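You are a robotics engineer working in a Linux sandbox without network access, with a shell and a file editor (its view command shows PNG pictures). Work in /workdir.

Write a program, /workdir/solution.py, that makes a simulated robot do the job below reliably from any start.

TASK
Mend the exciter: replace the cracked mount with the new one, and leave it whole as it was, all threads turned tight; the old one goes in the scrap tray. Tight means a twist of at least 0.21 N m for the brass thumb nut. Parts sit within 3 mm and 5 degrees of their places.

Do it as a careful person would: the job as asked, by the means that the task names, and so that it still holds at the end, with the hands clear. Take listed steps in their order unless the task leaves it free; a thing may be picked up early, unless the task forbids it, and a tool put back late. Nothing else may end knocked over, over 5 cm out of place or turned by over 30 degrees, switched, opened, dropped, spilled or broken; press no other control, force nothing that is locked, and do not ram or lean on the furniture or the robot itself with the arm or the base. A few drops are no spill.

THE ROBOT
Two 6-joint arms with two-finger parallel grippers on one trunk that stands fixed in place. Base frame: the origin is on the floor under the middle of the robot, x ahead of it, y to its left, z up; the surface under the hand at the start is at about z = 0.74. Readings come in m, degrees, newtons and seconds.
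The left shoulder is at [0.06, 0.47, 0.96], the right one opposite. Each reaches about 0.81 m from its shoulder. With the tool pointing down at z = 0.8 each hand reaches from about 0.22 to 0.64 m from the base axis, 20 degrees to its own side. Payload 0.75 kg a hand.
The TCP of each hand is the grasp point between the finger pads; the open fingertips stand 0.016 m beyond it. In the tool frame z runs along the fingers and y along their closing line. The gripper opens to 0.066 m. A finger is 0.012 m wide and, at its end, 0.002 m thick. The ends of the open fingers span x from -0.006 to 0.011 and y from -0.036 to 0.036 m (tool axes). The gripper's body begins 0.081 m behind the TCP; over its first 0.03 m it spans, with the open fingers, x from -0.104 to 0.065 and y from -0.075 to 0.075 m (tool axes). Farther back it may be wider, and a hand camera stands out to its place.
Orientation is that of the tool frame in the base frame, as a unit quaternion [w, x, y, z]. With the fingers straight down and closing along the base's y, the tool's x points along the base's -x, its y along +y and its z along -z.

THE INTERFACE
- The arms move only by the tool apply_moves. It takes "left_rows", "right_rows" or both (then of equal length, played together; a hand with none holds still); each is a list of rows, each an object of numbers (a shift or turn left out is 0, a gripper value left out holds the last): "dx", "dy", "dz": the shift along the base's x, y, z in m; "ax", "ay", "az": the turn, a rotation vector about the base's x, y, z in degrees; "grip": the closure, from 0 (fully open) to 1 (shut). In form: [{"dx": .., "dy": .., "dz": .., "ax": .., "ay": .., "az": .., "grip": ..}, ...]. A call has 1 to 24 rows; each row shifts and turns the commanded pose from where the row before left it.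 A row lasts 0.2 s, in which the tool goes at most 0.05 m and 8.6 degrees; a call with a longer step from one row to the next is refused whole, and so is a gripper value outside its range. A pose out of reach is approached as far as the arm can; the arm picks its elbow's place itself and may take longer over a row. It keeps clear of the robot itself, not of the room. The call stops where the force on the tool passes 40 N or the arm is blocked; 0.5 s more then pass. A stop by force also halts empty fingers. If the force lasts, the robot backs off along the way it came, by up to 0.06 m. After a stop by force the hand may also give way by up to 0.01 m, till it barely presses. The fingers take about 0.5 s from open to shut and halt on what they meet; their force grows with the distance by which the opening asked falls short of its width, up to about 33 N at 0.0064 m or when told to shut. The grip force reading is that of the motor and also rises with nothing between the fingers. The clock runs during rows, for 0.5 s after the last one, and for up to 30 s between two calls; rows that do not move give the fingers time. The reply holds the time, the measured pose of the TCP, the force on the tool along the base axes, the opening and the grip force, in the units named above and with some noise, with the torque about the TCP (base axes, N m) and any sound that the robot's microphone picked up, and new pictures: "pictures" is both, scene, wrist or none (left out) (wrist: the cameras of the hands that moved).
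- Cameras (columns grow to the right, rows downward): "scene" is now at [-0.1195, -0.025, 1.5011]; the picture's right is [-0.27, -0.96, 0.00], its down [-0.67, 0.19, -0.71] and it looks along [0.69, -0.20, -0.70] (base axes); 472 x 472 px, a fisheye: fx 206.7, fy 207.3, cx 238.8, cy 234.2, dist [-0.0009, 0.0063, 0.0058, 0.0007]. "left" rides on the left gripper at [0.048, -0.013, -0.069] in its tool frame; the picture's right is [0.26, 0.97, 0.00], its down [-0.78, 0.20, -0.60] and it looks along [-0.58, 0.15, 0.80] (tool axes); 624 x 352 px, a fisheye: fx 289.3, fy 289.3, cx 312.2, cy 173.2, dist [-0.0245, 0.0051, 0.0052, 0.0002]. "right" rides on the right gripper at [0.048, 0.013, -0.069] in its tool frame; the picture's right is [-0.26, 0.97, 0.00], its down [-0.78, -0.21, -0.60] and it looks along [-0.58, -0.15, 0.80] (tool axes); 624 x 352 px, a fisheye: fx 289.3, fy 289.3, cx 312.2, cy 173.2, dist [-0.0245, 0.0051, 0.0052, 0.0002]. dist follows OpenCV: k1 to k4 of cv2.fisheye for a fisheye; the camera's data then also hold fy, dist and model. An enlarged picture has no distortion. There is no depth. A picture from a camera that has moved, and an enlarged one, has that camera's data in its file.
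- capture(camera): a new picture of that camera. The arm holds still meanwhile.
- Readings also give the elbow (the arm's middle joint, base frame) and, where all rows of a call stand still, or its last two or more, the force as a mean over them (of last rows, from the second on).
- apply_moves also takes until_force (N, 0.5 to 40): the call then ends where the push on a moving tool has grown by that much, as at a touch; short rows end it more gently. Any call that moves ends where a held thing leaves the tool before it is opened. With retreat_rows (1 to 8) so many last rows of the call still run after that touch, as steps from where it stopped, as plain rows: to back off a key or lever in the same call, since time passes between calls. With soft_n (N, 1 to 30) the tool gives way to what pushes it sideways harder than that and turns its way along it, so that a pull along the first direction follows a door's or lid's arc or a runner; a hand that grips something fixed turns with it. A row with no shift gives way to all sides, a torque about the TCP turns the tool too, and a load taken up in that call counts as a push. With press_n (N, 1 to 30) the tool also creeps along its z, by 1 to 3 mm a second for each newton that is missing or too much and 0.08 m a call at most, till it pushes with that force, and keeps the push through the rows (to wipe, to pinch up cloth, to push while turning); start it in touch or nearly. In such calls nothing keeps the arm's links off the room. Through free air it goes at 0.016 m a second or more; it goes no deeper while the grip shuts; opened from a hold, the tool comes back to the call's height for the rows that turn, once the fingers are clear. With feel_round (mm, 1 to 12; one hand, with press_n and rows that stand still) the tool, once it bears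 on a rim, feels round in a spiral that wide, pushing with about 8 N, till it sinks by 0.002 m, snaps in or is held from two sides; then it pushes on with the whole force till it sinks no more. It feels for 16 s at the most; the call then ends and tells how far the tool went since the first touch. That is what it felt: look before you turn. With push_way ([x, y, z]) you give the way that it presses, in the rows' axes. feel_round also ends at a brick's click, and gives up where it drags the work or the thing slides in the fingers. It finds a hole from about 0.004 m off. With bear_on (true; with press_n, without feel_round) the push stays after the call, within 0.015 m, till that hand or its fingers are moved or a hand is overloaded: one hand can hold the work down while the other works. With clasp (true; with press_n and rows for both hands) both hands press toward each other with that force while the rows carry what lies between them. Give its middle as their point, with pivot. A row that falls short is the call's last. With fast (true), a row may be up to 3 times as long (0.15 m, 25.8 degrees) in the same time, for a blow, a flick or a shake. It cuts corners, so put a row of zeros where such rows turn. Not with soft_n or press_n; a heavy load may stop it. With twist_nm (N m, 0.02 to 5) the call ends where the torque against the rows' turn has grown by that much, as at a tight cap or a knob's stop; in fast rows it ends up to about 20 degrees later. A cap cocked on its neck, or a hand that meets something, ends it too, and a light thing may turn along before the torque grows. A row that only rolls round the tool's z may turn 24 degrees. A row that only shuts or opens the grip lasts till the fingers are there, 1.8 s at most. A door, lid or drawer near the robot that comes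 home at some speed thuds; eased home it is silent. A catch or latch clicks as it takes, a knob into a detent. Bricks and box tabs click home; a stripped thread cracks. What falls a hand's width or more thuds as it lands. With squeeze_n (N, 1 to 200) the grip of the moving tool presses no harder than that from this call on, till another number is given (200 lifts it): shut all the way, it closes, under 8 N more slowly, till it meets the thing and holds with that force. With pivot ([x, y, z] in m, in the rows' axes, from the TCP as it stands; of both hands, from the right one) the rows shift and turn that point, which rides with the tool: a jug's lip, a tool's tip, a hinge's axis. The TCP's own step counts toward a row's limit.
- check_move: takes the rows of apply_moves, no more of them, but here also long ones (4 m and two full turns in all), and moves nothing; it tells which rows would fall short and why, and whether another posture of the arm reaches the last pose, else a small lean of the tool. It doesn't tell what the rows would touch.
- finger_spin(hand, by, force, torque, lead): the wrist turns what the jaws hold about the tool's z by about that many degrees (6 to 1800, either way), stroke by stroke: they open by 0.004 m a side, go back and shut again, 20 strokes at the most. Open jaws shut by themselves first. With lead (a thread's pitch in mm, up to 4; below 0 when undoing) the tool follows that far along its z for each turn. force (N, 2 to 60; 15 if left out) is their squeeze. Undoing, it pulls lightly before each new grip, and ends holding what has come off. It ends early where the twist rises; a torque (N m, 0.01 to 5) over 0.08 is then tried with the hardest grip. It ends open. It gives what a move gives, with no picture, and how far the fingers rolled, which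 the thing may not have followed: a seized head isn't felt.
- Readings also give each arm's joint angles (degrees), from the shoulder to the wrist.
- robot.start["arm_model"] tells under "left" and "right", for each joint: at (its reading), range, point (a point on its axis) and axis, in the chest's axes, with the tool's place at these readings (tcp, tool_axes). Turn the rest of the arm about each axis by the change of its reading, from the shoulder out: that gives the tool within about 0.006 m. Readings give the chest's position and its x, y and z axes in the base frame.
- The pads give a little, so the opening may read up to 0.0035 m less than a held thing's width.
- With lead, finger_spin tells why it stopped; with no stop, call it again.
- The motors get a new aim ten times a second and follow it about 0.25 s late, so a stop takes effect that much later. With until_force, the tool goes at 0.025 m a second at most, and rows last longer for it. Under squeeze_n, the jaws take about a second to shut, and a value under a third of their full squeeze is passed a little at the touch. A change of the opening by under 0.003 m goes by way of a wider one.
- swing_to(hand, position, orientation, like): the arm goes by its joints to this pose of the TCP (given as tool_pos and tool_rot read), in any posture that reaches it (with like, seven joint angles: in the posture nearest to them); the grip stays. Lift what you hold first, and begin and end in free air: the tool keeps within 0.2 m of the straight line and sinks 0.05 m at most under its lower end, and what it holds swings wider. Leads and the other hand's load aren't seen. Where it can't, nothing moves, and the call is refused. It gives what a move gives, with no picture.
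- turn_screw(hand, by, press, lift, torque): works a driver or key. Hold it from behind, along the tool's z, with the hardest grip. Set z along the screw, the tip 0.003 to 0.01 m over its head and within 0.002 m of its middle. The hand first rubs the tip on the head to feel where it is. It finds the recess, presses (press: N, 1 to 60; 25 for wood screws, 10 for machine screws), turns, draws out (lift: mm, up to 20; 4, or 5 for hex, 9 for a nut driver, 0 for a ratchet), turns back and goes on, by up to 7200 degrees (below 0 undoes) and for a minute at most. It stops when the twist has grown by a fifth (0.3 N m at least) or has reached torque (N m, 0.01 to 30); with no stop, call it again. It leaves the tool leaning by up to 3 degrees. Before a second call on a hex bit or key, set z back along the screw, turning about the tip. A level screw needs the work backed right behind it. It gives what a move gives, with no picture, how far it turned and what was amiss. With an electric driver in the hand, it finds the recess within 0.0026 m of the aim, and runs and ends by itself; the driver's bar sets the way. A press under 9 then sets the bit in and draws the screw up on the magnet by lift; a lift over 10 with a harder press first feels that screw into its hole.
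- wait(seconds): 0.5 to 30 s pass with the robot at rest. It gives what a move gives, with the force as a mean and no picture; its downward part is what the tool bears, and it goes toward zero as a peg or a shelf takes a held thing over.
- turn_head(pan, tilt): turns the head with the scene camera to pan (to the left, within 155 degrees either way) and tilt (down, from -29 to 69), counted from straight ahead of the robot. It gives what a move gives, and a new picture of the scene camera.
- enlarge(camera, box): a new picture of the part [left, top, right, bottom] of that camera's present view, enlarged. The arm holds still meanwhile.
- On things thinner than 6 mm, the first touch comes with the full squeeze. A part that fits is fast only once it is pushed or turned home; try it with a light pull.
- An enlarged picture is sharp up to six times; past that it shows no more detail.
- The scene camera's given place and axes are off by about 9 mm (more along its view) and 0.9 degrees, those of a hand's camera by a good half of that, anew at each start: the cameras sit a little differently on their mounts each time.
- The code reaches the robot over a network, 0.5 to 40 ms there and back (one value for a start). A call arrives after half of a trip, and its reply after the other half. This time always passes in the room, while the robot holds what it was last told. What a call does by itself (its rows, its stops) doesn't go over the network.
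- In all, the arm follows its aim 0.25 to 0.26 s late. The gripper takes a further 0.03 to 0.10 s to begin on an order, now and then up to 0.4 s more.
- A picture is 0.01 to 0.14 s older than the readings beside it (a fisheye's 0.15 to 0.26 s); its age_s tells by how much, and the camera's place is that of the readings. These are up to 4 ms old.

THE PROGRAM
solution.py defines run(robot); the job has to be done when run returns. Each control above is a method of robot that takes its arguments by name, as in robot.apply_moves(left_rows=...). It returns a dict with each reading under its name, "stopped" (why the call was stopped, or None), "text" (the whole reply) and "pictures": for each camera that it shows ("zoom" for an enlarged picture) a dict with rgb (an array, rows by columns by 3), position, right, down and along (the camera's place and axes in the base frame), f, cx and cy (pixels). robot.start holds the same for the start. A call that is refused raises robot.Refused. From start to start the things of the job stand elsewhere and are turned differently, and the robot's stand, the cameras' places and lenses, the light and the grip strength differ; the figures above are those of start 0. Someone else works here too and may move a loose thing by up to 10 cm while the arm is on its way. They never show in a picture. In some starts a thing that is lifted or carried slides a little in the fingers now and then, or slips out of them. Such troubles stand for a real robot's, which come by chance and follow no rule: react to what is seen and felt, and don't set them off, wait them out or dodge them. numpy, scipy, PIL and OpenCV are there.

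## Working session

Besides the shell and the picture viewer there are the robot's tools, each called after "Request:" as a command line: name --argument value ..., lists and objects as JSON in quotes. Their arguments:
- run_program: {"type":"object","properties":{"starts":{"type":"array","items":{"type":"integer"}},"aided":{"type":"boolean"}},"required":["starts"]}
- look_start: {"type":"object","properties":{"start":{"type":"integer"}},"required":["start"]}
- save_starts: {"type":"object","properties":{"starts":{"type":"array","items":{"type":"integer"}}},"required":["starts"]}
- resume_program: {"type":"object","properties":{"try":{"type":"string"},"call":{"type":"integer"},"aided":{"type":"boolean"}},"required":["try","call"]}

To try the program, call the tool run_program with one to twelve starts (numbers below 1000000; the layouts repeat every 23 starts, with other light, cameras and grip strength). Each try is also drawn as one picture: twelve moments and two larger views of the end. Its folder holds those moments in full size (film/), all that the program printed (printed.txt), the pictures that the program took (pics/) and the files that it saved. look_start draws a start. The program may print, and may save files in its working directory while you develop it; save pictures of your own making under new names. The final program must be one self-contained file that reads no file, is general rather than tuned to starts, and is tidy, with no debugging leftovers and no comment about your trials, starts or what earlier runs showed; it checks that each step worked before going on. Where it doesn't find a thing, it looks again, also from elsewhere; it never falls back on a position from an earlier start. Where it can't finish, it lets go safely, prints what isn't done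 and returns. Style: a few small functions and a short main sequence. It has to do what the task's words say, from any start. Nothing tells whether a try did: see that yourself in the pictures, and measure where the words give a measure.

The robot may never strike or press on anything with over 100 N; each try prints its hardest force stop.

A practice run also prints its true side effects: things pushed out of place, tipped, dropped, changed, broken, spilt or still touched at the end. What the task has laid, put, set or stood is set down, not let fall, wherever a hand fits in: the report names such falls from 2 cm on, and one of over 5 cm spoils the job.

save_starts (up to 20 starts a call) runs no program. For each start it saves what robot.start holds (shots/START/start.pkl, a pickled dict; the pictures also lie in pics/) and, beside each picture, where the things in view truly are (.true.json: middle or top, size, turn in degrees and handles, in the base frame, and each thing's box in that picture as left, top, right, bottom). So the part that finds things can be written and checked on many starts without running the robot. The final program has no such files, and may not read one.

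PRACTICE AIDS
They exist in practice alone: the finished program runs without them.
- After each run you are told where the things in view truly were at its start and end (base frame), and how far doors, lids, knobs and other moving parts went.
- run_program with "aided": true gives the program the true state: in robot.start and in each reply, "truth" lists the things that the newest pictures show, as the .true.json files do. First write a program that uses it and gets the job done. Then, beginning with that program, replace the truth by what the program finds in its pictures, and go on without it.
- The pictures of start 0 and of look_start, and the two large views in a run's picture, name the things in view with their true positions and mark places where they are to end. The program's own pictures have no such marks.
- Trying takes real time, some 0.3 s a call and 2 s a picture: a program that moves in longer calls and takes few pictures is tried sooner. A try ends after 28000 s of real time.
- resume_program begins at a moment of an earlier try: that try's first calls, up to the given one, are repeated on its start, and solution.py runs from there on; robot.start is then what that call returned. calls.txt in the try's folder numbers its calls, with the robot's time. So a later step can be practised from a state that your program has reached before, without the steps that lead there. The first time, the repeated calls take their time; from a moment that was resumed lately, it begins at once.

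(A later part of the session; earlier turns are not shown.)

Request:
run_program --starts '[127,122,120,163,164,170,171,173,174,175,179,180]' --aided true

```text
start 127: the program ran to its end; ended at 946 s after 458 calls; force stops 0; side effects: ex mount is still touched; picture: runs/041_start127/film.png
truly, at the start (base frame, m): exciter bed middle [0.553, 0.139, 0.791], turned -91.0 degrees; motor platform middle [0.553, 0.139, 0.817], turned -91.0 degrees; mount middle [0.48, 0.4, 0.764], turned 108.0 degrees; top bush middle [0.554, 0.217, 0.805], turned -91.0 degrees; mount middle [0.552, 0.061, 0.778], turned -91.0 degrees; top bush middle [0.552, 0.061, 0.805], turned -91.0 degrees; brass thumb nut middle [0.554, 0.217, 0.82], turned -91.0 degrees; brass thumb nut middle [0.552, 0.061, 0.82], turned -91.0 degrees; cracked mount middle [0.554, 0.217, 0.778], turned -91.0 degrees; scrap tray top [0.523, -0.106, 0.756], turned -91.0 degrees; scrap tray middle [0.523, -0.106, 0.767], turned -91.0 degrees; exciter repair board middle [0.588, 0.138, 0.746], turned -91.0 degrees
truly, at the end (base frame, m): exciter bed middle [0.555, 0.138, 0.791], turned -91.0 degrees; motor platform middle [0.619, 0.325, 0.779], turned -16.0 degrees; mount middle [0.48, 0.4, 0.764], turned 108.0 degrees; mount middle [0.48, -0.159, 0.786], turned -173.0 degrees; cracked mount middle [0.556, 0.216, 0.778], turned -91.0 degrees; scrap tray top [0.558, -0.089, 0.756], turned -93.0 degrees; scrap tray middle [0.558, -0.089, 0.767], turned -93.0 degrees; exciter repair board middle [0.588, 0.138, 0.746], turned -91.0 degrees; folded blue t-shirt middle [0.792, -0.349, 0.779], turned 91.0 degrees; shirt board middle [0.795, -0.35, 0.744], turned -90.0 degrees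; folded blue t-shirt middle [0.799, -0.354, 0.758], turned 89.0 degrees; green t-shirt middle [0.81, -0.349, 0.801]
FAULT right
FAULT tray
Could not put the cracked mount in the tray: the right mount does not come down.
Could not put the cracked mount in the tray: the right mount does not come down.
Could not put the cracked mount in the tray: the right mount is not where it was.
Could not put the cracked mount in the tray: the right mount is not where it was.
Could not put the cracked mount in the tray: the right mount is not where it was.
Could not put the cracked mount in the tray: the right mount is not where it was.
Could not put the cracked mount in the tray: the right mount is not where it was.
Could not put the cracked mount in the tray: the right mount is not where it was.
Could not put the cracked mount in the tray: the right mount is not where it was.
Could not put the cracked mount in the tray: the right mount is not where it was.
FAILED put the cracked mount in the tray 
                            ~~~~~~~^^^^^^^^^^^^^^^^^^^^^
  File "solution.py", line 1399, in attempt
    raise Trouble(f"trying to {words} fails again and again")
<run_path>.Trouble: trying to put the cracked mount in the tray fails again and again

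start 122: the program ran to its end; ended at 1035 s after 531 calls; force stops 0; side effects: ex motor is still touched; picture: runs/041_start122/film.png
truly, at the start (base frame, m): exciter bed middle [0.493, -0.077, 0.791], turned -90.0 degrees; motor platform middle [0.493, -0.077, 0.817], turned -90.0 degrees; mount middle [0.461, 0.203, 0.764], turned 117.0 degrees; top bush middle [0.494, 0.001, 0.805], turned -90.0 degrees; mount middle [0.493, -0.155, 0.778], turned -90.0 degrees; top bush middle [0.493, -0.155, 0.805], turned -90.0 degrees; brass thumb nut middle [0.494, 0.001, 0.82], turned -90.0 degrees; brass thumb nut middle [0.493, -0.155, 0.82], turned -90.0 degrees; cracked mount middle [0.494, 0.001, 0.778], turned -90.0 degrees; scrap tray top [0.466, -0.321, 0.756], turned -90.0 degrees; scrap tray middle [0.466, -0.321, 0.767], turned -90.0 degrees; exciter repair board middle [0.528, -0.077, 0.746], turned -90.0 degrees
truly, at the end (base frame, m): exciter bed middle [0.495, -0.075, 0.791], turned -90.0 degrees; motor platform middle [0.514, -0.052, 0.89], turned -84.0 degrees; mount middle [0.495, 0.002, 0.778], turned 132.0 degrees; top bush middle [0.546, 0.153, 0.759], turned -73.0 degrees; mount middle [0.495, -0.153, 0.778], turned -90.0 degrees; top bush middle [0.455, -0.225, 0.759], turned -49.0 degrees; brass thumb nut middle [0.495, 0.104, 0.759], turned -143.0 degrees; brass thumb nut middle [0.505, -0.224, 0.759], turned -94.0 degrees; cracked mount middle [0.469, -0.321, 0.768], turned -147.0 degrees; scrap tray top [0.468, -0.321, 0.756], turned -90.0 degrees; exciter repair board middle [0.529, -0.076, 0.746], turned -90.0 degrees; exciter leaflet middle [0.783, -0.118, 0.873], turned -89.0 degrees; scrap tray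 middle [0.468, -0.321, 0.767], turned -90.0 degrees
FAULT bed12
Could not put on the platform: a pose is out of the right arm's reach.
Could not put on the platform: a pose is out of the right arm's reach.
Could not put on the platform: a pose is out of the right arm's reach.
Could not put on the platform: a pose is out of the right arm's reach.
Could not put on the platform: a pose is out of the right arm's reach.
Could not put on the platform: a pose is out of the right arm's reach.
Could not put on the platform: a pose is out of the right arm's reach.
Could not put on the platform: a pose is out of the right arm's reach.
Could not put on the platform: a pose is out of the right arm's reach.
Could not put on the platform: a pose is out of the right arm's reach.
FAILED put on the platform cene, k, None)
                            ~~~~~~~^^^^^^^^^^^^^^^^^^^^^
  File "solution.py", line 1399, in attempt
    raise Trouble(f"trying to {words} fails again and again")
<run_path>.Trouble: trying to put on the platform fails again and again

start 120: the program ran to its end; ended at 1800 s after 851 calls; force stops 0; side effects: none; picture: runs/041_start120/film.png
truly, at the start (base frame, m): exciter bed middle [0.49, 0.025, 0.791], turned -91.0 degrees; motor platform middle [0.49, 0.025, 0.817], turned -91.0 degrees; mount middle [0.423, 0.294, 0.764], turned 13.0 degrees; top bush middle [0.492, 0.103, 0.805], turned -91.0 degrees; mount middle [0.489, -0.053, 0.778], turned -91.0 degrees; top bush middle [0.489, -0.053, 0.805], turned -91.0 degrees; brass thumb nut middle [0.492, 0.103, 0.82], turned -91.0 degrees; brass thumb nut middle [0.489, -0.053, 0.82], turned -91.0 degrees; cracked mount middle [0.492, 0.103, 0.778], turned -91.0 degrees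; scrap tray top [0.46, -0.219, 0.756], turned -91.0 degrees; scrap tray middle [0.46, -0.219, 0.767], turned -91.0 degrees; exciter repair board middle [0.525, 0.024, 0.746], turned -91.0 degrees
truly, at the end (base frame, m): exciter bed middle [0.498, 0.025, 0.791], turned -89.0 degrees; motor platform middle [0.498, 0.024, 0.817], turned -89.0 degrees; top bush middle [0.498, 0.102, 0.805], turned -107.0 degrees; mount middle [0.499, -0.053, 0.778], turned -90.0 degrees; brass thumb nut middle [0.497, 0.103, 0.82], turned -39.0 degrees; cracked mount middle [0.466, -0.217, 0.768], turned -131.0 degrees; scrap tray top [0.464, -0.219, 0.756], turned -91.0 degrees; scrap tray middle [0.464, -0.219, 0.767], turned -91.0 degrees
Could not take off the left nut: the left hand was stopped in row 9 (left hand): the held thing left the tool; the commanded pose is now the measured one.
FAULT bed
Could not take off the left bush: the bed is not where it was.
The left nut is tight: 0.47 N m.
The right nut is tight: 0.34 N m.
all done

start 163: the program ran to its end; ended at 1646 s after 774 calls; force stops 0; side effects: none; picture: runs/041_start163/film.png
truly, at the start (base frame, m): exciter bed middle [0.493, -0.011, 0.791], turned -91.0 degrees; motor platform middle [0.493, -0.011, 0.817], turned -91.0 degrees; mount middle [0.379, 0.029, 0.759], turned -176.0 degrees; top bush middle [0.494, 0.067, 0.805], turned -91.0 degrees; mount middle [0.492, -0.089, 0.778], turned -91.0 degrees; brass thumb nut middle [0.494, 0.067, 0.82], turned -91.0 degrees; cracked mount middle [0.494, 0.067, 0.778], turned -91.0 degrees; scrap tray top [0.465, -0.256, 0.756], turned -91.0 degrees; scrap tray middle [0.465, -0.256, 0.767], turned -91.0 degrees; exciter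 repair board middle [0.528, -0.012, 0.746], turned -91.0 degrees
truly, at the end (base frame, m): exciter bed middle [0.499, -0.012, 0.791], turned -91.0 degrees; motor platform middle [0.5, -0.012, 0.817], turned -91.0 degrees; mount middle [0.501, 0.065, 0.778], turned 155.0 degrees; top bush middle [0.501, 0.065, 0.805], turned -92.0 degrees; mount middle [0.498, -0.09, 0.778], turned -91.0 degrees; top bush middle [0.498, -0.09, 0.805], turned -89.0 degrees; brass thumb nut middle [0.501, 0.066, 0.82], turned 139.0 degrees; cracked mount middle [0.467, -0.255, 0.768], turned -133.0 degrees; scrap tray top [0.467, -0.255, 0.756], turned -90.0 degrees; scrap tray middle [0.467, -0.255, 0.767], turned -90.0 degrees
The left nut is tight: 0.37 N m.
The right nut is tight: 0.38 N m.
all done

start 164: the program ran to its end; ended at 1585 s after 767 calls; force stops 0; side effects: none; picture: runs/041_start164/film.png
truly, at the start (base frame, m): exciter bed middle [0.495, 0.015, 0.791], turned -90.0 degrees; motor platform middle [0.495, 0.015, 0.817], turned -90.0 degrees; mount middle [0.398, 0.285, 0.764], turned -51.0 degrees; top bush middle [0.495, 0.093, 0.805], turned -90.0 degrees; brass thumb nut middle [0.495, 0.093, 0.82], turned -90.0 degrees; brass thumb nut middle [0.495, -0.063, 0.82], turned -90.0 degrees; cracked mount middle [0.495, 0.093, 0.778], turned -90.0 degrees; scrap tray top [0.47, -0.23, 0.756], turned -90.0 degrees; scrap tray middle [0.47, -0.23, 0.767], turned -90.0 degrees; exciter repair board middle [0.53, 0.015, 0.746], turned -90.0 degrees
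truly, at the end (base frame, m): exciter bed middle [0.498, 0.015, 0.791], turned -90.0 degrees; motor platform middle [0.499, 0.014, 0.817], turned -90.0 degrees; mount middle [0.499, 0.092, 0.778], turned -32.0 degrees; top bush middle [0.499, 0.092, 0.805], turned -91.0 degrees; mount middle [0.497, -0.063, 0.778], turned -90.0 degrees; top bush middle [0.498, -0.063, 0.805], turned -90.0 degrees; brass thumb nut middle [0.499, 0.093, 0.82], turned -174.0 degrees; cracked mount middle [0.469, -0.229, 0.768], turned -146.0 degrees; scrap tray top [0.473, -0.229, 0.756], turned -90.0 degrees; scrap tray middle [0.473, -0.229, 0.767], turned -90.0 degrees
The left nut is tight: 0.38 N m.
The right nut is tight: 0.40 N m.
all done

start 170: the program ran to its end; ended at 1789 s after 876 calls; force stops 0; side effects: none; picture: runs/041_start170/film.png
truly, at the start (base frame, m): exciter bed middle [0.499, -0.079, 0.791], turned -92.0 degrees; motor platform middle [0.499, -0.079, 0.817], turned -92.0 degrees; mount middle [0.447, 0.178, 0.764], turned 0.0 degrees; top bush middle [0.501, -0.001, 0.805], turned -92.0 degrees; mount middle [0.497, -0.157, 0.778], turned -92.0 degrees; top bush middle [0.497, -0.157, 0.805], turned -92.0 degrees; brass thumb nut middle [0.501, -0.001, 0.82], turned -92.0 degrees; brass thumb nut middle [0.497, -0.157, 0.82], turned -92.0 degrees; scrap tray top [0.467, -0.324, 0.756], turned -92.0 degrees; scrap tray middle [0.467, -0.324, 0.767], turned -92.0 degrees; exciter repair board middle [0.534, -0.08, 0.746], turned -92.0 degrees
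truly, at the end (base frame, m): exciter bed middle [0.502, -0.078, 0.791], turned -92.0 degrees; motor platform middle [0.502, -0.078, 0.817], turned -92.0 degrees; mount middle [0.505, -0.001, 0.778], turned 20.0 degrees; top bush middle [0.505, 0.0, 0.805], turned -69.0 degrees; mount middle [0.499, -0.156, 0.778], turned -92.0 degrees; top bush middle [0.499, -0.156, 0.805], turned -91.0 degrees; brass thumb nut middle [0.505, 0.0, 0.82], turned 153.0 degrees; brass thumb nut middle [0.499, -0.156, 0.82], turned 159.0 degrees; cracked mount middle [0.47, -0.322, 0.768], turned -149.0 degrees; scrap tray top [0.469, -0.323, 0.756], turned -92.0 degrees; scrap tray middle [0.469, -0.323, 0.767], turned -92.0 degrees
The left nut is tight: 0.38 N m.
The right nut is tight: 0.36 N m.
all done

start 171: the program ran to its end; ended at 1844 s after 916 calls; force stops 0; side effects: none; picture: runs/041_start171/film.png
truly, at the start (base frame, m): exciter bed middle [0.549, 0.152, 0.791], turned -89.0 degrees; motor platform middle [0.549, 0.152, 0.817], turned -89.0 degrees; mount middle [0.471, 0.412, 0.764], turned -39.0 degrees; top bush middle [0.547, 0.23, 0.805], turned -89.0 degrees; mount middle [0.55, 0.074, 0.778], turned -89.0 degrees; top bush middle [0.55, 0.074, 0.805], turned -89.0 degrees; brass thumb nut middle [0.547, 0.23, 0.82], turned -89.0 degrees; brass thumb nut middle [0.55, 0.074, 0.82], turned -89.0 degrees; scrap tray top [0.528, -0.093, 0.756], turned -89.0 degrees; scrap tray middle [0.528, -0.093, 0.767], turned -89.0 degrees; exciter repair board middle [0.584, 0.153, 0.746], turned -89.0 degrees
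truly, at the end (base frame, m): exciter bed middle [0.552, 0.152, 0.791], turned -91.0 degrees; motor platform middle [0.553, 0.152, 0.817], turned -91.0 degrees; top bush middle [0.554, 0.23, 0.805], turned -75.0 degrees; top bush middle [0.551, 0.074, 0.805], turned -81.0 degrees; brass thumb nut middle [0.553, 0.23, 0.82], turned 39.0 degrees; brass thumb nut middle [0.552, 0.074, 0.82], turned 29.0 degrees; cracked mount middle [0.529, -0.093, 0.768], turned -163.0 degrees; scrap tray top [0.531, -0.094, 0.756], turned -89.0 degrees
Could not take off the left nut: the left hand was stopped in row 9 (left hand): the held thing left the tool; the commanded pose is now the measured one.
Could not put on the left bush: the left bush is not where it was.
The left nut is tight: 0.36 N m.
The right nut is tight: 0.37 N m.
all done

start 173: the program ran to its end; ended at 1649 s after 812 calls; force stops 0; side effects: none; picture: runs/041_start173/film.png
truly, at the start (base frame, m): exciter bed middle [0.553, 0.139, 0.791], turned -91.0 degrees; motor platform middle [0.553, 0.139, 0.817], turned -91.0 degrees; mount middle [0.48, 0.4, 0.764], turned 108.0 degrees; top bush middle [0.554, 0.217, 0.805], turned -91.0 degrees; mount middle [0.552, 0.061, 0.778], turned -91.0 degrees; top bush middle [0.552, 0.061, 0.805], turned -91.0 degrees; brass thumb nut middle [0.554, 0.217, 0.82], turned -91.0 degrees; brass thumb nut middle [0.552, 0.061, 0.82], turned -91.0 degrees; cracked mount middle [0.554, 0.217, 0.778], turned -91.0 degrees; scrap tray top [0.523, -0.106, 0.756], turned -91.0 degrees; scrap tray middle [0.523, -0.106, 0.767], turned -91.0 degrees; exciter repair board middle [0.588, 0.138, 0.746], turned -91.0 degrees
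truly, at the end (base frame, m): exciter bed middle [0.553, 0.14, 0.791], turned -93.0 degrees; motor platform middle [0.554, 0.139, 0.817], turned -93.0 degrees; mount middle [0.557, 0.218, 0.778], turned 76.0 degrees; top bush middle [0.557, 0.217, 0.805], turned -94.0 degrees; mount middle [0.549, 0.062, 0.778], turned -93.0 degrees; top bush middle [0.55, 0.062, 0.805], turned -73.0 degrees; brass thumb nut middle [0.557, 0.218, 0.82], turned -100.0 degrees; brass thumb nut middle [0.549, 0.062, 0.82], turned 94.0 degrees; cracked mount middle [0.525, -0.104, 0.768], turned 178.0 degrees; scrap tray top [0.526, -0.104, 0.756], turned -91.0 degrees
The left nut is tight: 0.34 N m.
The right nut is tight: 0.34 N m.
all done

start 174: the program ran to its end; ended at 1625 s after 778 calls; force stops 0; side effects: none; picture: runs/041_start174/film.png
truly, at the start (base frame, m): exciter bed middle [0.495, 0.015, 0.791], turned -90.0 degrees; motor platform middle [0.495, 0.015, 0.817], turned -90.0 degrees; mount middle [0.379, 0.13, 0.758], turned -179.0 degrees; mount middle [0.495, -0.063, 0.778], turned -90.0 degrees; top bush middle [0.495, -0.063, 0.805], turned -90.0 degrees; brass thumb nut middle [0.495, -0.063, 0.82], turned -90.0 degrees; scrap tray top [0.47, -0.23, 0.756], turned -90.0 degrees; scrap tray middle [0.47, -0.23, 0.767], turned -90.0 degrees; exciter repair board middle [0.53, 0.015, 0.746], turned -90.0 degrees
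truly, at the end (base frame, m): exciter bed middle [0.506, 0.015, 0.791], turned -89.0 degrees; motor platform middle [0.507, 0.015, 0.817], turned -89.0 degrees; mount middle [0.505, 0.093, 0.778], turned 140.0 degrees; top bush middle [0.505, 0.093, 0.805], turned -89.0 degrees; mount middle [0.508, -0.063, 0.778], turned -89.0 degrees; brass thumb nut middle [0.504, 0.093, 0.82], turned 139.0 degrees; cracked mount middle [0.471, -0.228, 0.768], turned -131.0 degrees; scrap tray top [0.474, -0.229, 0.756], turned -90.0 degrees; scrap tray middle [0.474, -0.229, 0.767], turned -90.0 degrees
The left nut is tight: 0.46 N m.
The right nut is tight: 0.37 N m.
all done

start 175: the program ran to its end; ended at 1768 s after 829 calls; force stops 0; side effects: none; picture: runs/041_start175/film.png
truly, at the start (base frame, m): exciter bed middle [0.49, -0.072, 0.791], turned -91.0 degrees; motor platform middle [0.49, -0.072, 0.817], turned -91.0 degrees; mount middle [0.396, 0.2, 0.764], turned 8.0 degrees; top bush middle [0.491, 0.006, 0.805], turned -91.0 degrees; mount middle [0.489, -0.15, 0.778], turned -91.0 degrees; top bush middle [0.489, -0.15, 0.805], turned -91.0 degrees; brass thumb nut middle [0.491, 0.006, 0.82], turned -91.0 degrees; brass thumb nut middle [0.489, -0.15, 0.82], turned -91.0 degrees; cracked mount middle [0.491, 0.006, 0.778], turned -91.0 degrees; scrap tray top [0.463, -0.317, 0.756], turned -91.0 degrees; exciter repair board middle [0.525, -0.072, 0.746], turned -91.0 degrees; scrap tray middle [0.463, -0.317, 0.767], turned -91.0 degrees
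truly, at the end (base frame, m): exciter bed middle [0.493, -0.072, 0.791], turned -91.0 degrees; motor platform middle [0.494, -0.071, 0.817], turned -91.0 degrees; mount middle [0.494, 0.006, 0.778], turned 29.0 degrees; top bush middle [0.494, 0.006, 0.805], turned -90.0 degrees; mount middle [0.492, -0.15, 0.778], turned -90.0 degrees; top bush middle [0.493, -0.15, 0.805], turned -87.0 degrees; brass thumb nut middle [0.494, 0.006, 0.82], turned 72.0 degrees; brass thumb nut middle [0.492, -0.15, 0.82], turned -83.0 degrees; cracked mount middle [0.463, -0.316, 0.768], turned -162.0 degrees; scrap tray top [0.465, -0.315, 0.756], turned -90.0 degrees; scrap tray middle [0.465, -0.315, 0.767], turned -90.0 degrees
Could not put on the platform: the platform is not where it was.
Could not put on the platform: the platform is not where it was.
The left nut is tight: 0.33 N m.
Could not put on the right bush: the right bush is not where it was.
The right nut is tight: 0.41 N m.
all done

start 179: the program ran to its end; ended at 1530 s after 737 calls; force stops 0; side effects: none; picture: runs/041_start179/film.png
truly, at the start (base frame, m): exciter bed middle [0.492, 0.024, 0.791], turned -90.0 degrees; motor platform middle [0.492, 0.024, 0.817], turned -90.0 degrees; mount middle [0.394, 0.302, 0.764], turned 161.0 degrees; top bush middle [0.492, 0.102, 0.805], turned -90.0 degrees; mount middle [0.493, -0.054, 0.778], turned -90.0 degrees; brass thumb nut middle [0.492, 0.102, 0.82], turned -90.0 degrees; brass thumb nut middle [0.493, -0.054, 0.82], turned -90.0 degrees; cracked mount middle [0.492, 0.102, 0.778], turned -90.0 degrees; scrap tray top [0.469, -0.222, 0.756], turned -90.0 degrees; scrap tray middle [0.469, -0.222, 0.767], turned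 -90.0 degrees; exciter repair board middle [0.527, 0.024, 0.746], turned -90.0 degrees
truly, at the end (base frame, m): exciter bed middle [0.495, 0.023, 0.791], turned -90.0 degrees; motor platform middle [0.496, 0.022, 0.817], turned -89.0 degrees; mount middle [0.495, 0.101, 0.778], turned 118.0 degrees; top bush middle [0.495, 0.101, 0.805], turned -90.0 degrees; mount middle [0.495, -0.055, 0.778], turned -90.0 degrees; brass thumb nut middle [0.494, 0.101, 0.82], turned -171.0 degrees; cracked mount middle [0.468, -0.221, 0.768], turned -145.0 degrees; scrap tray top [0.471, -0.22, 0.756], turned -90.0 degrees; scrap tray middle [0.471, -0.22, 0.767], turned -90.0 degrees
The left nut is tight: 0.37 N m.
The right nut is tight: 0.39 N m.
all done

start 180: the program ran to its end; ended at 2182 s after 987 calls; force stops 0; side effects: none; picture: runs/041_start180/film.png
truly, at the start (base frame, m): exciter bed middle [0.495, 0.015, 0.791], turned -90.0 degrees; motor platform middle [0.495, 0.015, 0.817], turned -90.0 degrees; mount middle [0.384, 0.275, 0.76], turned 60.0 degrees; top bush middle [0.495, 0.093, 0.805], turned -90.0 degrees; mount middle [0.495, -0.063, 0.778], turned -90.0 degrees; top bush middle [0.495, -0.063, 0.805], turned -90.0 degrees; brass thumb nut middle [0.495, 0.093, 0.82], turned -90.0 degrees; brass thumb nut middle [0.495, -0.063, 0.82], turned -90.0 degrees; cracked mount middle [0.495, 0.093, 0.778], turned -90.0 degrees; scrap tray top [0.47, -0.23, 0.756], turned -90.0 degrees; scrap tray middle [0.47, -0.23, 0.767], turned -90.0 degrees; exciter repair board middle [0.53, 0.015, 0.746], turned -90.0 degrees
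truly, at the end (base frame, m): exciter bed middle [0.474, 0.006, 0.791], turned -75.0 degrees; motor platform middle [0.474, 0.005, 0.817], turned -75.0 degrees; mount middle [0.454, 0.081, 0.778], turned 31.0 degrees; top bush middle [0.454, 0.081, 0.805], turned -94.0 degrees; top bush middle [0.494, -0.069, 0.805], turned -88.0 degrees; brass thumb nut middle [0.454, 0.081, 0.82], turned 141.0 degrees; brass thumb nut middle [0.494, -0.07, 0.82], turned 136.0 degrees; cracked mount middle [0.472, -0.23, 0.768], turned -115.0 degrees; scrap tray top [0.472, -0.229, 0.756], turned -90.0 degrees; scrap tray middle [0.472, -0.229, 0.767], turned -90.0 degrees
Could not put on the platform: a pose is out of the left arm's reach.
Could not put on the platform: the platform does not come down.
Could not put on the platform: the platform is not to be seen.
Could not put on the platform: the left hand was stopped in row 9 (left hand): the held thing left the tool; the commanded pose is now the measured one.
The left nut is tight: 0.33 N m.
The right nut is tight: 0.34 N m.
all done
```

```bash
cd /workdir/runs; n=$(grep -n "STEP 11" 041_start180/notes.txt | cut -d: -f1); m=$(grep -n "STEP 12" 041_start180/notes.txt | cut -d: -f1);  grep -n "STEP\|TROUBLE\|SPOT\|PLAN" 041_start180/notes.txt | cut -c1-140 | sed -n '20,70p'; sed -n "$m,+105p" 041_start180/notes.txt | cut -c1-190
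```

```text
467:STEP 8 take off the platform
468:SPOT platform 29.07 [100.0 170.0] 30.00
469:PLAN platform [100.0 170.0 0.0] 16.00 left 30 -90.38 -60.00
502:STEP 9 find the cracked mount
508:STEP 10 put the cracked mount in the tray
509:SPOT left mount 5.41 [-18.5 -9.2] 0.00
510:PLAN left mount [-18.5 -9.2 14.5] 1.57 left 25 -40.42 -47.70
542:PLAN left mount [-24.9 -245.3 4.0] 2.79 right 25 18.32 -0.21
582:STEP 11 put on the new mount
583:SPOT new mount 5.47 [10.0 300.0] 0.00
584:PLAN new mount [10.0 300.0 0.0] 3.63 left 16.67 1.80 -19.26
618:PLAN new mount [2.3 78.5 79.2] 0.57 left 20 -19.31 -40.41
676:STEP 12 put on the platform
677:PLAN platform [3.0 0.0 79.3] 12.77 left 35 -60.79 -90.28
764:TROUBLE put_on a pose is out of the left arm's reach
765:SPOT platform 24.32 [80.0 160.0] 45.00
775:TROUBLE put_on the platform does not come down
776:SPOT platform 13.52 [80.0 160.0] 45.00
949:TROUBLE put_on the platform is not to be seen
996:SPOT platform 33.14 [70.0 160.0] 0.00
997:PLAN platform [70.0 160.0 0.0] 10.44 left 30 -77.01 -90.00
1029:SPOT platform 20.83 [80.0 170.0] 45.00
1030:PLAN platform [80.0 170.0 0.0] 7.78 left 15 -89.73 -45.00
1063:PLAN platform [-26.3 -11.4 79.0] 14.44 left 25 -44.96 -76.76
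1080:TROUBLE put_on the left hand was stopped in row 9 (left hand): the held thing left the tool; the commanded pose is now the measured one
1096:PLAN platform [-26.4 -11.5 79.0] 10.68 left 25 -45.29 -76.72
1157:STEP 13 put on the left bush
1158:PLAN left bush [-44.7 64.9 79.3] 5.36 left 15 -27.83 -44.58
1212:STEP 14 screw on the left nut
1213:PLAN left nut [-44.5 64.6 79.7] 5.26 left 15 -32.78 -44.59
1420:STEP 15 put on the right bush
1421:PLAN right bush [-7.8 -87.6 79.1] 5.37 right 15 20.65 42.53
1478:STEP 16 screw on the right nut
1479:PLAN right nut [-8.2 -87.4 79.0] 5.24 right 15 27.73 42.57
1685:STEP 17 take the hands away
STEP 12 put on the platform
PLAN platform [3.0 0.0 79.3] 12.77 left 35 -60.79 -90.28
   mv l - short [-0.0 0.1 -0.1 0.1 0.1 -0.2] ways [-1.0 -1.0] dq [-3.3 -2.5] q3 71 sag [-1.6 -0.6 0.1] fr [1.4 0.4 0.2] miss [-0.3 -0.0 -0.4 0.0 0.1 -0.2] 
   mv l - short [0.1 -0.1 0.1 0.1 -0.1 0.1] ways [1.0 1.0] dq [-5.1 15.6] q3 87 sag [-1.6 -0.5 0.1] fr [1.4 0.4 0.2] miss [-0.5 -0.6 0.8 -0.1 -0.0 0.1] 
   mv l - short [-0.2 -0.0 0.3 0.8 -0.3 -0.8] ways [1.0 1.0] dq [2.4 1.0] q3 88 sag [-1.6 -0.4 0.0] fr [1.4 0.4 0.2] miss [0.5 1.5 -0.4 -0.2 -0.1 0.1] 
look left [0.8 0.2 0.0 0.1 0.1 0.2] 0.77
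  locate platform [0.6 -0.5 -0.1 0.0 -0.0 -0.0] -> [102.8 166.3 0.0] 0.82
  shot 70
   mv l - short [-0.0 -0.0 0.2 -0.1 0.1 -0.0] ways [1.0 -1.0] dq [5.2 -4.6] q3 83 sag [-1.6 -0.4 0.1] fr [1.4 0.4 0.2] miss [-1.1 0.9 -1.4 0.2 0.2 -0.1] 
look left [-0.1 0.2 -0.4 -0.1 0.0 0.2] 0.74
  locate platform [-0.1 0.2 0.2 0.0 0.0 0.1] -> [102.8 166.5 0.2] 0.70
  shot 71
   settle 0 [-1.2 1.2 -38.7 0.2 0.2 -0.1]
   mv l - short [-0.1 -0.1 -0.3 -0.5 0.1 0.6] ways [1.0 0.0] dq [4.4 0.8] q3 84 sag [-1.6 -0.4 0.1] fr [1.4 0.4 0.2] miss [1.8 0.1 2.7 -0.1 -0.2 0.2] 
   settle 1 [-0.1 -0.1 -0.3 -0.1 -0.6 0.2]
at l tip [104.7 167.7 24.7] z [24.7 -23.6] F [-7.5 3.1 -1.5] Tz 0.10 gap 56.30 0.10 q6 -68.4 t 922.4 
shut l tip [104.9 167.7 24.9] z [24.7 -23.7] F [-3.4 0.6 0.5] Tz 0.06 gap 40.00 33.00 q6 -69.0 t 923.7 
   mv l - short [-0.1 -0.0 -0.0 0.3 0.0 0.2] ways [0.0 -1.0] dq [0.0 -28.7] q3 54 sag [-1.6 -0.4 0.1] fr [1.4 0.4 0.2] miss [-0.3 0.1 0.7 -7.3 -17.2 0.4] [0.0 -0.8 -0.5 0.1 0.0 0.1]
lifted l tip [100.7 169.4 132.5] z [9.4 -17.3] F [-7.1 3.5 -8.9] Tz 0.10 gap 40.00 32.90 q6 -43.3 t 927.9 
look left [0.6 1.1 0.4 0.0 0.3 0.1] 0.94
  locate platform [-0.2 0.2 0.3 -0.4 0.6 -0.1] -> [91.4 171.9 110.6] 0.71
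  shot 72
   mv l - short [-0.1 0.0 0.4 0.5 -0.6 -0.3] ways [0.0 1.0] dq [-0.0 0.7] q3 56 sag [-1.6 -0.4 0.1] fr [1.4 0.4 0.2] miss [0.0 -0.8 -1.7 -3.6 -5.7 0.1] [-0.0 -0.8 -0.3 0.3 -0.2 -0.0]
   mv l - short [0.0 0.1 0.0 0.4 -0.1 -0.3] ways [0.0 1.0] dq [-0.1 2.2] q3 57 sag [-1.6 -0.4 0.1] fr [1.4 0.4 0.2] miss [-0.7 -0.9 -0.6 -3.1 -5.1 -0.1] [-0.0 -0.8 -0.3 0.5 -0.3 -0.1]
look left [0.3 0.1 0.8 0.1 0.2 -0.0] 0.90
  bed hidden
  locate platform [-0.1 -0.0 0.1 -0.2 0.1 -0.0] -> [45.0 88.9 102.4] 0.71
  shot 73
   mv l - short [-0.0 0.0 0.2 0.0 -0.1 -0.1] ways [0.0 1.0] dq [-0.0 2.5] q3 60 sag [-1.6 -0.4 0.1] fr [1.4 0.4 0.2] miss [-0.4 0.7 -1.8 -3.6 -5.6 0.1] [-0.0 -0.8 -0.2 0.5 -0.3 -0.2]
   mv l - short [-0.0 -0.0 0.5 0.3 -0.4 -0.2] ways [0.0 1.0] dq [0.0 3.5] q3 64 sag [-1.6 -0.4 0.1] fr [1.4 0.4 0.2] miss [-0.7 0.5 -1.9 -2.7 -4.2 0.2] [-0.0 -0.8 -0.0 0.6 -0.5 -0.3]
look left [1.7 0.2 0.9 -0.0 0.4 0.1] 0.92
  bed hidden
  locate platform [-0.2 -0.1 -4.3 0.7 1.7 0.1] -> [2.1 0.4 82.9] 0.72
  shot 74
   settle 5 [-1.0 0.4 1.7 -4.6 -5.4 -0.0]
  WHERE [-2.2 2.1 1.8] [5.5 -4.5] 0.27 F [15.3 -13.6 -5.6] gap 40.00 948.70
   feel 0 [1.3 0.5 0.4 3.5 5.9 0.1] [0.0 0.0] [10.2 -8.0 -2.9]
   feel 1 [0.1 0.3 -1.9 3.9 5.2 0.6] [-0.0 0.0] [17.4 -12.9 -1.7]
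   feel 2 [-0.3 0.4 -2.0 3.9 4.7 0.6] [0.0 -0.0] [19.1 -17.8 -1.6]
   feel 3 [-0.8 0.5 -2.1 3.2 4.4 0.2] [0.2 0.3] [18.3 -18.1 -1.9]
   feel 4 [-1.2 0.5 -2.2 3.1 4.0 0.2] [-0.7 -0.1] [18.9 -16.0 -1.3]
   feel 5 [-1.5 0.5 -2.2 2.8 3.7 0.0] [0.8 -0.5] [15.3 -13.7 -1.1]
   feel 6 [-1.8 0.9 -2.2 2.9 3.4 0.3] [-0.3 1.3] [16.8 -15.5 -1.0]
   feel 7 [-2.8 -0.2 -3.7 2.7 2.9 0.0] [-0.8 -1.5] [13.0 -11.3 -1.3]
look left [0.4 0.3 0.1 0.1 0.3 0.1] 0.83
  bed hidden
  locate platform [0.3 1.1 -0.2 2.1 -0.5 0.6] -> [-1.0 2.0 74.8] 0.68
  shot 75
  WHERE [-4.0 2.0 -4.5] [2.4 -4.5] 0.93 F [14.3 -12.2 -1.7] gap 40.00 956.70
   mv l S short [-0.5 1.3 0.2 0.1 -0.7 0.2] ways [0.0 1.0] dq [-1.3 8.2] q3 78 sag [-1.6 -0.4 0.1] fr [1.4 0.4 0.2] miss [3.6 5.8 -14.9 1.6 3.6 1.0] [-0.0 -0.8 -0.0 0.6 -0.5 -0.3]
look left [1.3 0.3 1.1 -0.0 0.4 0.1] 0.92
  bed hidden
  locate platform [-0.0 4.7 1.1 8.4 -0.1 2.3] -> [2.4 -2.3 67.3] 0.56
  shot 76
  WHERE [-0.6 -2.4 -11.9] [-3.5 -6.8] 0.86 F [1.5 -0.7 5.3] gap 40.20 961.30
   feel 0 [-7.4 0.5 2.3 1.8 1.9 -0.4] [0.0 0.0] [5.6 -10.1 -10.5]
   feel 1 [-4.1 -0.4 0.6 0.4 -2.1 -0.8] [-0.0 0.0] [4.0 -2.7 -0.9]
   feel 2 [-4.5 -0.2 0.7 -0.7 -1.9 -0.6] [0.0 -0.0] [6.8 -10.3 -4.2]
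   feel 3 [-5.0 -0.1 0.4 -1.4 -2.3 -0.5] [0.2 0.3] [8.5 -11.0 -3.5]
   feel 4 [-5.4 -0.0 0.2 -2.2 -2.9 -0.6] [-0.7 -0.1] [6.1 -9.1 -4.0]
   feel 5 [-6.0 -0.1 0.1 -2.8 -3.8 -0.5] [0.8 -0.5] [4.6 -5.4 -1.6]
   feel 6 [-6.8 0.1 0.1 -2.8 -3.9 0.1] [-0.3 1.3] [5.1 -8.6 -3.1]
   feel 7 [-7.3 0.1 -0.2 -3.7 -5.1 0.0] [-0.8 -1.5] [2.7 -3.1 -2.4]
   feel 8 [-7.8 0.4 -0.6 -4.8 -7.1 -1.1] [1.9 0.7] [1.3 -7.0 -6.1]
   mv l - short [-0.1 1.7 -0.3 -1.0 -0.1 1.0] ways [1.0 -1.0] dq [2.0 -7.2] q3 80 sag [-1.6 -0.4 0.1] fr [1.4 0.4 0.2] miss [-0.5 2.6 -17.0 1.3 1.1 0.2] [-0.0 -0.8 -0.0 0.6 -0.5 -0.3]
look left [-0.6 0.3 0.0 0.0 -0.0 0.0] 0.72
  bed hidden
  locate platform [0.4 6.8 -1.4 11.4 -0.3 2.2] -> [4.2 3.3 66.1] 0.57
  shot 77
  WHERE [1.2 3.3 -13.2] [-1.2 -10.1] 1.70 F [-14.6 12.7 10.4] gap 40.40 974.00
   feel 0 [-6.7 4.4 3.7 4.4 3.9 -0.5] [0.0 0.0] [5.4 -6.6 -13.2]
   feel 1 [-2.7 1.4 0.8 3.0 -3.4 0.1] [-0.0 0.0] [6.6 -0.4 -1.6]
   feel 2 [-6.4 3.2 2.7 0.1 -1.7 0.1] [0.0 -0.0] [1.6 -5.2 -9.8]
   feel 3 [-1.7 1.7 1.0 3.8 -4.1 0.3] [0.2 0.3] [-6.3 7.5 -1.6]
   feel 4 [-6.2 3.5 3.9 0.3 -2.1 -0.4] [-0.7 -0.1] [2.3 -4.5 -11.6]
   feel 5 [0.2 1.3 1.4 4.1 -4.7 0.4] [0.8 -0.5] [-9.7 10.9 -0.1]
   feel 6 [-3.9 2.9 3.5 0.9 -0.9 1.0] [-0.3 1.3] [3.5 -5.8 -10.3]
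   feel 7 [-0.3 1.1 1.5 3.6 -4.3 0.9] [-0.8 -1.5] [-6.4 11.3 0.2]
   feel 8 [-5.3 3.4 4.3 -0.2 -3.4 -1.2] [1.9 0.7] [1.7 -5.1 -11.7]
   mv l - short [0.2 1.8 -0.5 -0.3 -0.2 0.6] ways [1.0 -1.0] dq [1.7 -2.4] q3 83 sag [-1.6 -0.4 0.1] fr [1.4 0.4 0.2] miss [-2.2 -0.4 -17.2 0.9 1.4 0.0] [-0.0 -0.8 -0.0 0.6 -0.5 -0.3]
look left [-0.2 0.1 -0.2 0.1 0.0 -0.0] 0.30
  bed hidden
  locate platform [-0.7 4.1 -1.3 7.7 1.1 1.1] -> [5.3 3.7 66.4] 0.41
  locate platform [-0.5 7.9 -2.5 14.3 1.2 3.1] -> [5.5 7.6 65.2] 0.56
  shot 78
  WHERE [2.5 7.6 -14.1] [0.2 -13.3] 2.89 F [-15.6 14.5 12.9] gap 40.20 986.30
   feel 0 [-1.9 -1.4 1.2 12.2 -6.9 0.9] [0.0 0.0] [9.8 -13.9 -4.4]
   feel 1 [-2.0 4.0 31.1 0.5 -0.8 0.3] [-0.0 0.0] [9.0 -6.1 -7.4]
TROUBLE put_on a pose is out of the left arm's reach
SPOT platform 24.32 [80.0 160.0] 45.00
   mv l - short [0.0 0.1 -0.2 0.3 0.7 0.1] ways [0.0 1.0] dq [-0.1 0.5] q3 87 sag [-1.6 -0.4 0.1] fr [1.4 0.4 0.2] miss [-0.9 -1.0 2.6 3.8 -0.3 -0.1] [-0.0 -0.8 -0.1 0.7 -0.2 -0.2]
   mv l - short [-1.2 -0.1 7.6 26.1 8.2 -15.4] ways [0.0 1.0] dq [0.1 14.8] q3 110 sag [-1.6 -0.4 0.1] fr [1.4 0.4 0.2] miss [31.9 76.3 2.8 14.0 11.9 23.0] [-0.4 -0.8 0.3 1.1 0.2 -0.6]
   mv l - short [-1.0 0.2 10.3 35.0 1.7 -34.1] ways [1.0 0.0] dq [0.9 -4.4] q3 108 sag [-1.6 -0.4 0.1] fr [1.4 0.4 0.2] miss [22.8 78.7 -32.0 7.5 -8.4 20.5] [-0.4 -0.7 0.3 1.1 0.6 -0.6]
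look left [2.2 0.4 0.7 -0.0 -0.0 0.0] 0.41
  locate platform [-0.0 0.1 0.5 -0.9 0.3 1.1] -> [46.7 74.0 53.3] 0.62
  shot 79
   mv l - short [-4.4 1.8 11.1 34.1 0.7 -37.9] ways [1.0 1.0] dq [2.3 -2.6] q3 106 sag [-1.6 -0.4 0.1] fr [1.4 0.4 0.2] miss [39.0 110.7 -54.3 11.7 -10.0 22.9] [-0.4 -0.7 0.3 1.1 0.6 -0.6]
down l tip [36.5 43.6 84.5] z [22.3 -50.9] F [-1.1 -19.1 26.9] Tz 0.66 gap 40.20 33.10 q6 -151.4 t 1007.6 
  part [-51.2 -120.6 52.2] 15.30
TROUBLE put_on the platform does not come down
SPOT platform 13.52 [80.0 160.0] 45.00
   mv l - short [-2.9 -9.1 22.5 23.4 -4.4 -21.0] ways [0.0 -1.0] dq [9.1 -21.6] q3 96 sag [-1.6 -0.4 0.1] fr [1.4 0.4 0.2] miss [29.2 75.4 -7.9 17.8 4.2 23.7] [-0.4 -0.7 0.7 1.1 0.2 -0.6]
   mv l - short [-0.9 -0.0 6.1 18.9 7.6 -18.0] ways [0.0 1.0] dq [0.0 20.1] q3 100 sag [-1.6 -0.4 0.1] fr [1.4 0.4 0.2] miss [21.9 67.7 3.4 32.9 20.7 20.3] [-0.8 -0.7 1.1 1.5 0.6 -1.0]
   mv l - short [-1.5 0.3 7.2 20.0 4.8 -24.6] ways [0.0 1.0] dq [-0.3 3.1] q3 105 sag [-1.6 -0.4 0.1] fr [1.4 0.4 0.2] miss [22.9 70.0 -13.5 23.7 2.0 17.2] [-0.8 -0.7 1.5 1.5 1.0 -1.0]
look left [4.8 -0.1 0.1 -0.0 -0.0 0.1] 0.00
  locate platform [0.0 0.0 0.2 -0.0 -0.0 0.2] -> [53.2 72.2 41.1] 0.69
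```

View /workdir/runs/041_start180/film.png

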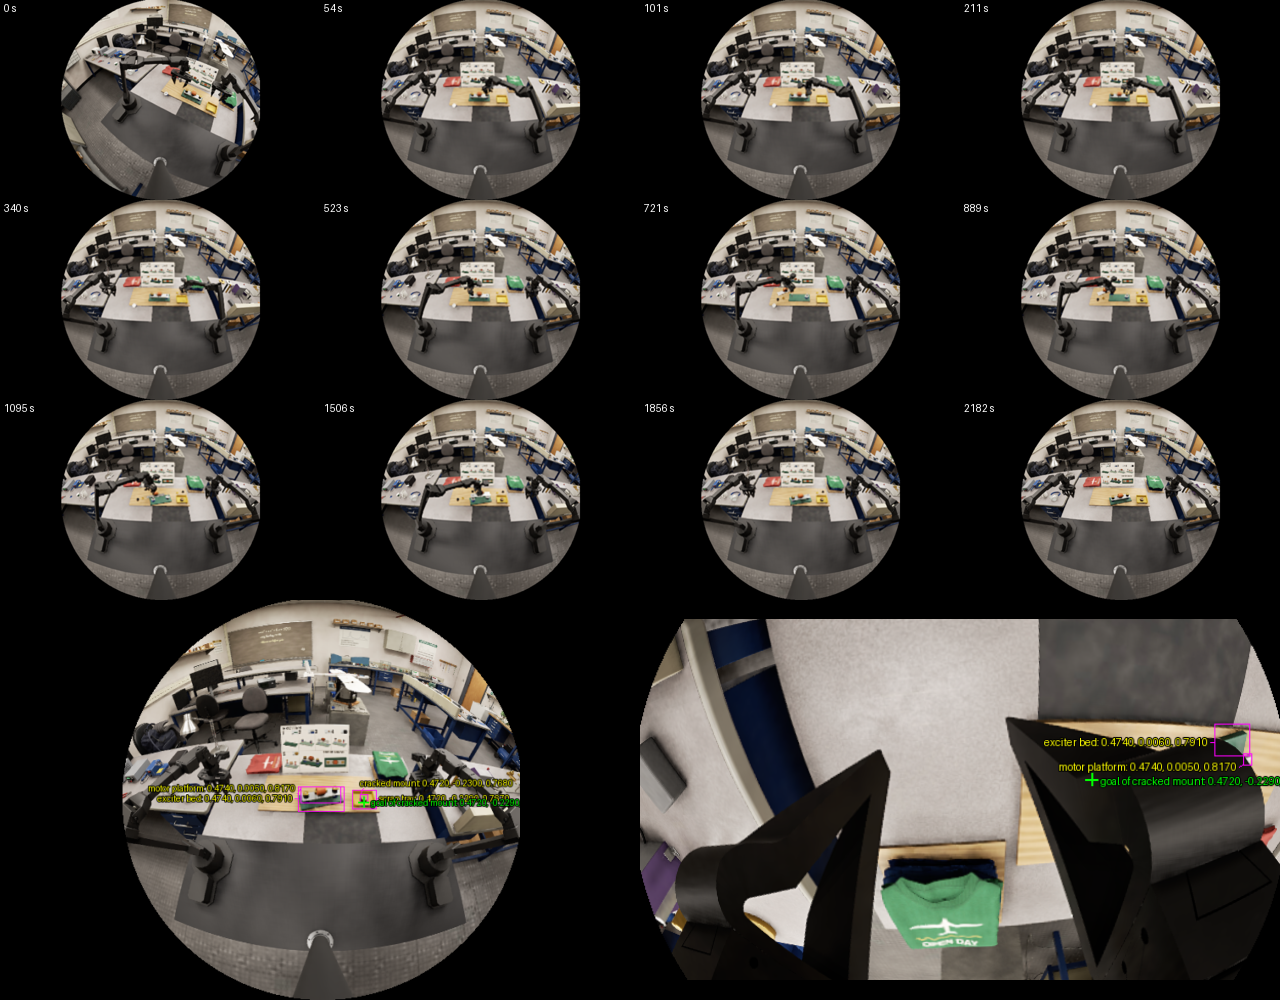

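```bash
cd /workdir/runs; cat ../dev/mont.py; ls 041_start180/s07[2-9]* ; python - <<'EOF'
import cv2, glob, numpy as np
fs=sorted(glob.glob('041_start180/s07[2-9]*'))
ims=[cv2.imread(f) for f in fs]
rows=[np.hstack(ims[i:i+2]) for i in range(0,8,2)]
cv2.imwrite('/workdir/dev/m.png',np.vstack(rows))
EOF
```

```text
import sys,cv2,numpy as np
# usage: mont.py cols width files...
cols,w=int(sys.argv[1]),int(sys.argv[2]); ims=[]
for f in sys.argv[3:]:
    im=cv2.imread(f); im=cv2.resize(im,(w,int(im.shape[0]*w/im.shape[1])),interpolation=cv2.INTER_CUBIC if w>im.shape[1] else cv2.INTER_AREA)
    cv2.putText(im,f.split('/')[-1][:-4],(4,14),0,0.45,(0,255,255),1); ims.append(im)
rows=[]
for i in range(0,len(ims),cols):
    r=ims[i:i+cols]; h=max(x.shape[0] for x in r); R=np.zeros((h,w*cols,3),np.uint8)
    for j,x in enumerate(r): R[:x.shape[0],j*w:(j+1)*w]=x
    rows.append(R)
cv2.imwrite('/workdir/dev/m.png',np.vstack(rows))
041_start180/s072_platform.jpg
041_start180/s073_platform.jpg
041_start180/s074_platform.jpg
041_start180/s075_platform.jpg
041_start180/s076_platform.jpg
041_start180/s077_platform.jpg
041_start180/s078_platform.jpg
041_start180/s079_platform.jpg
```

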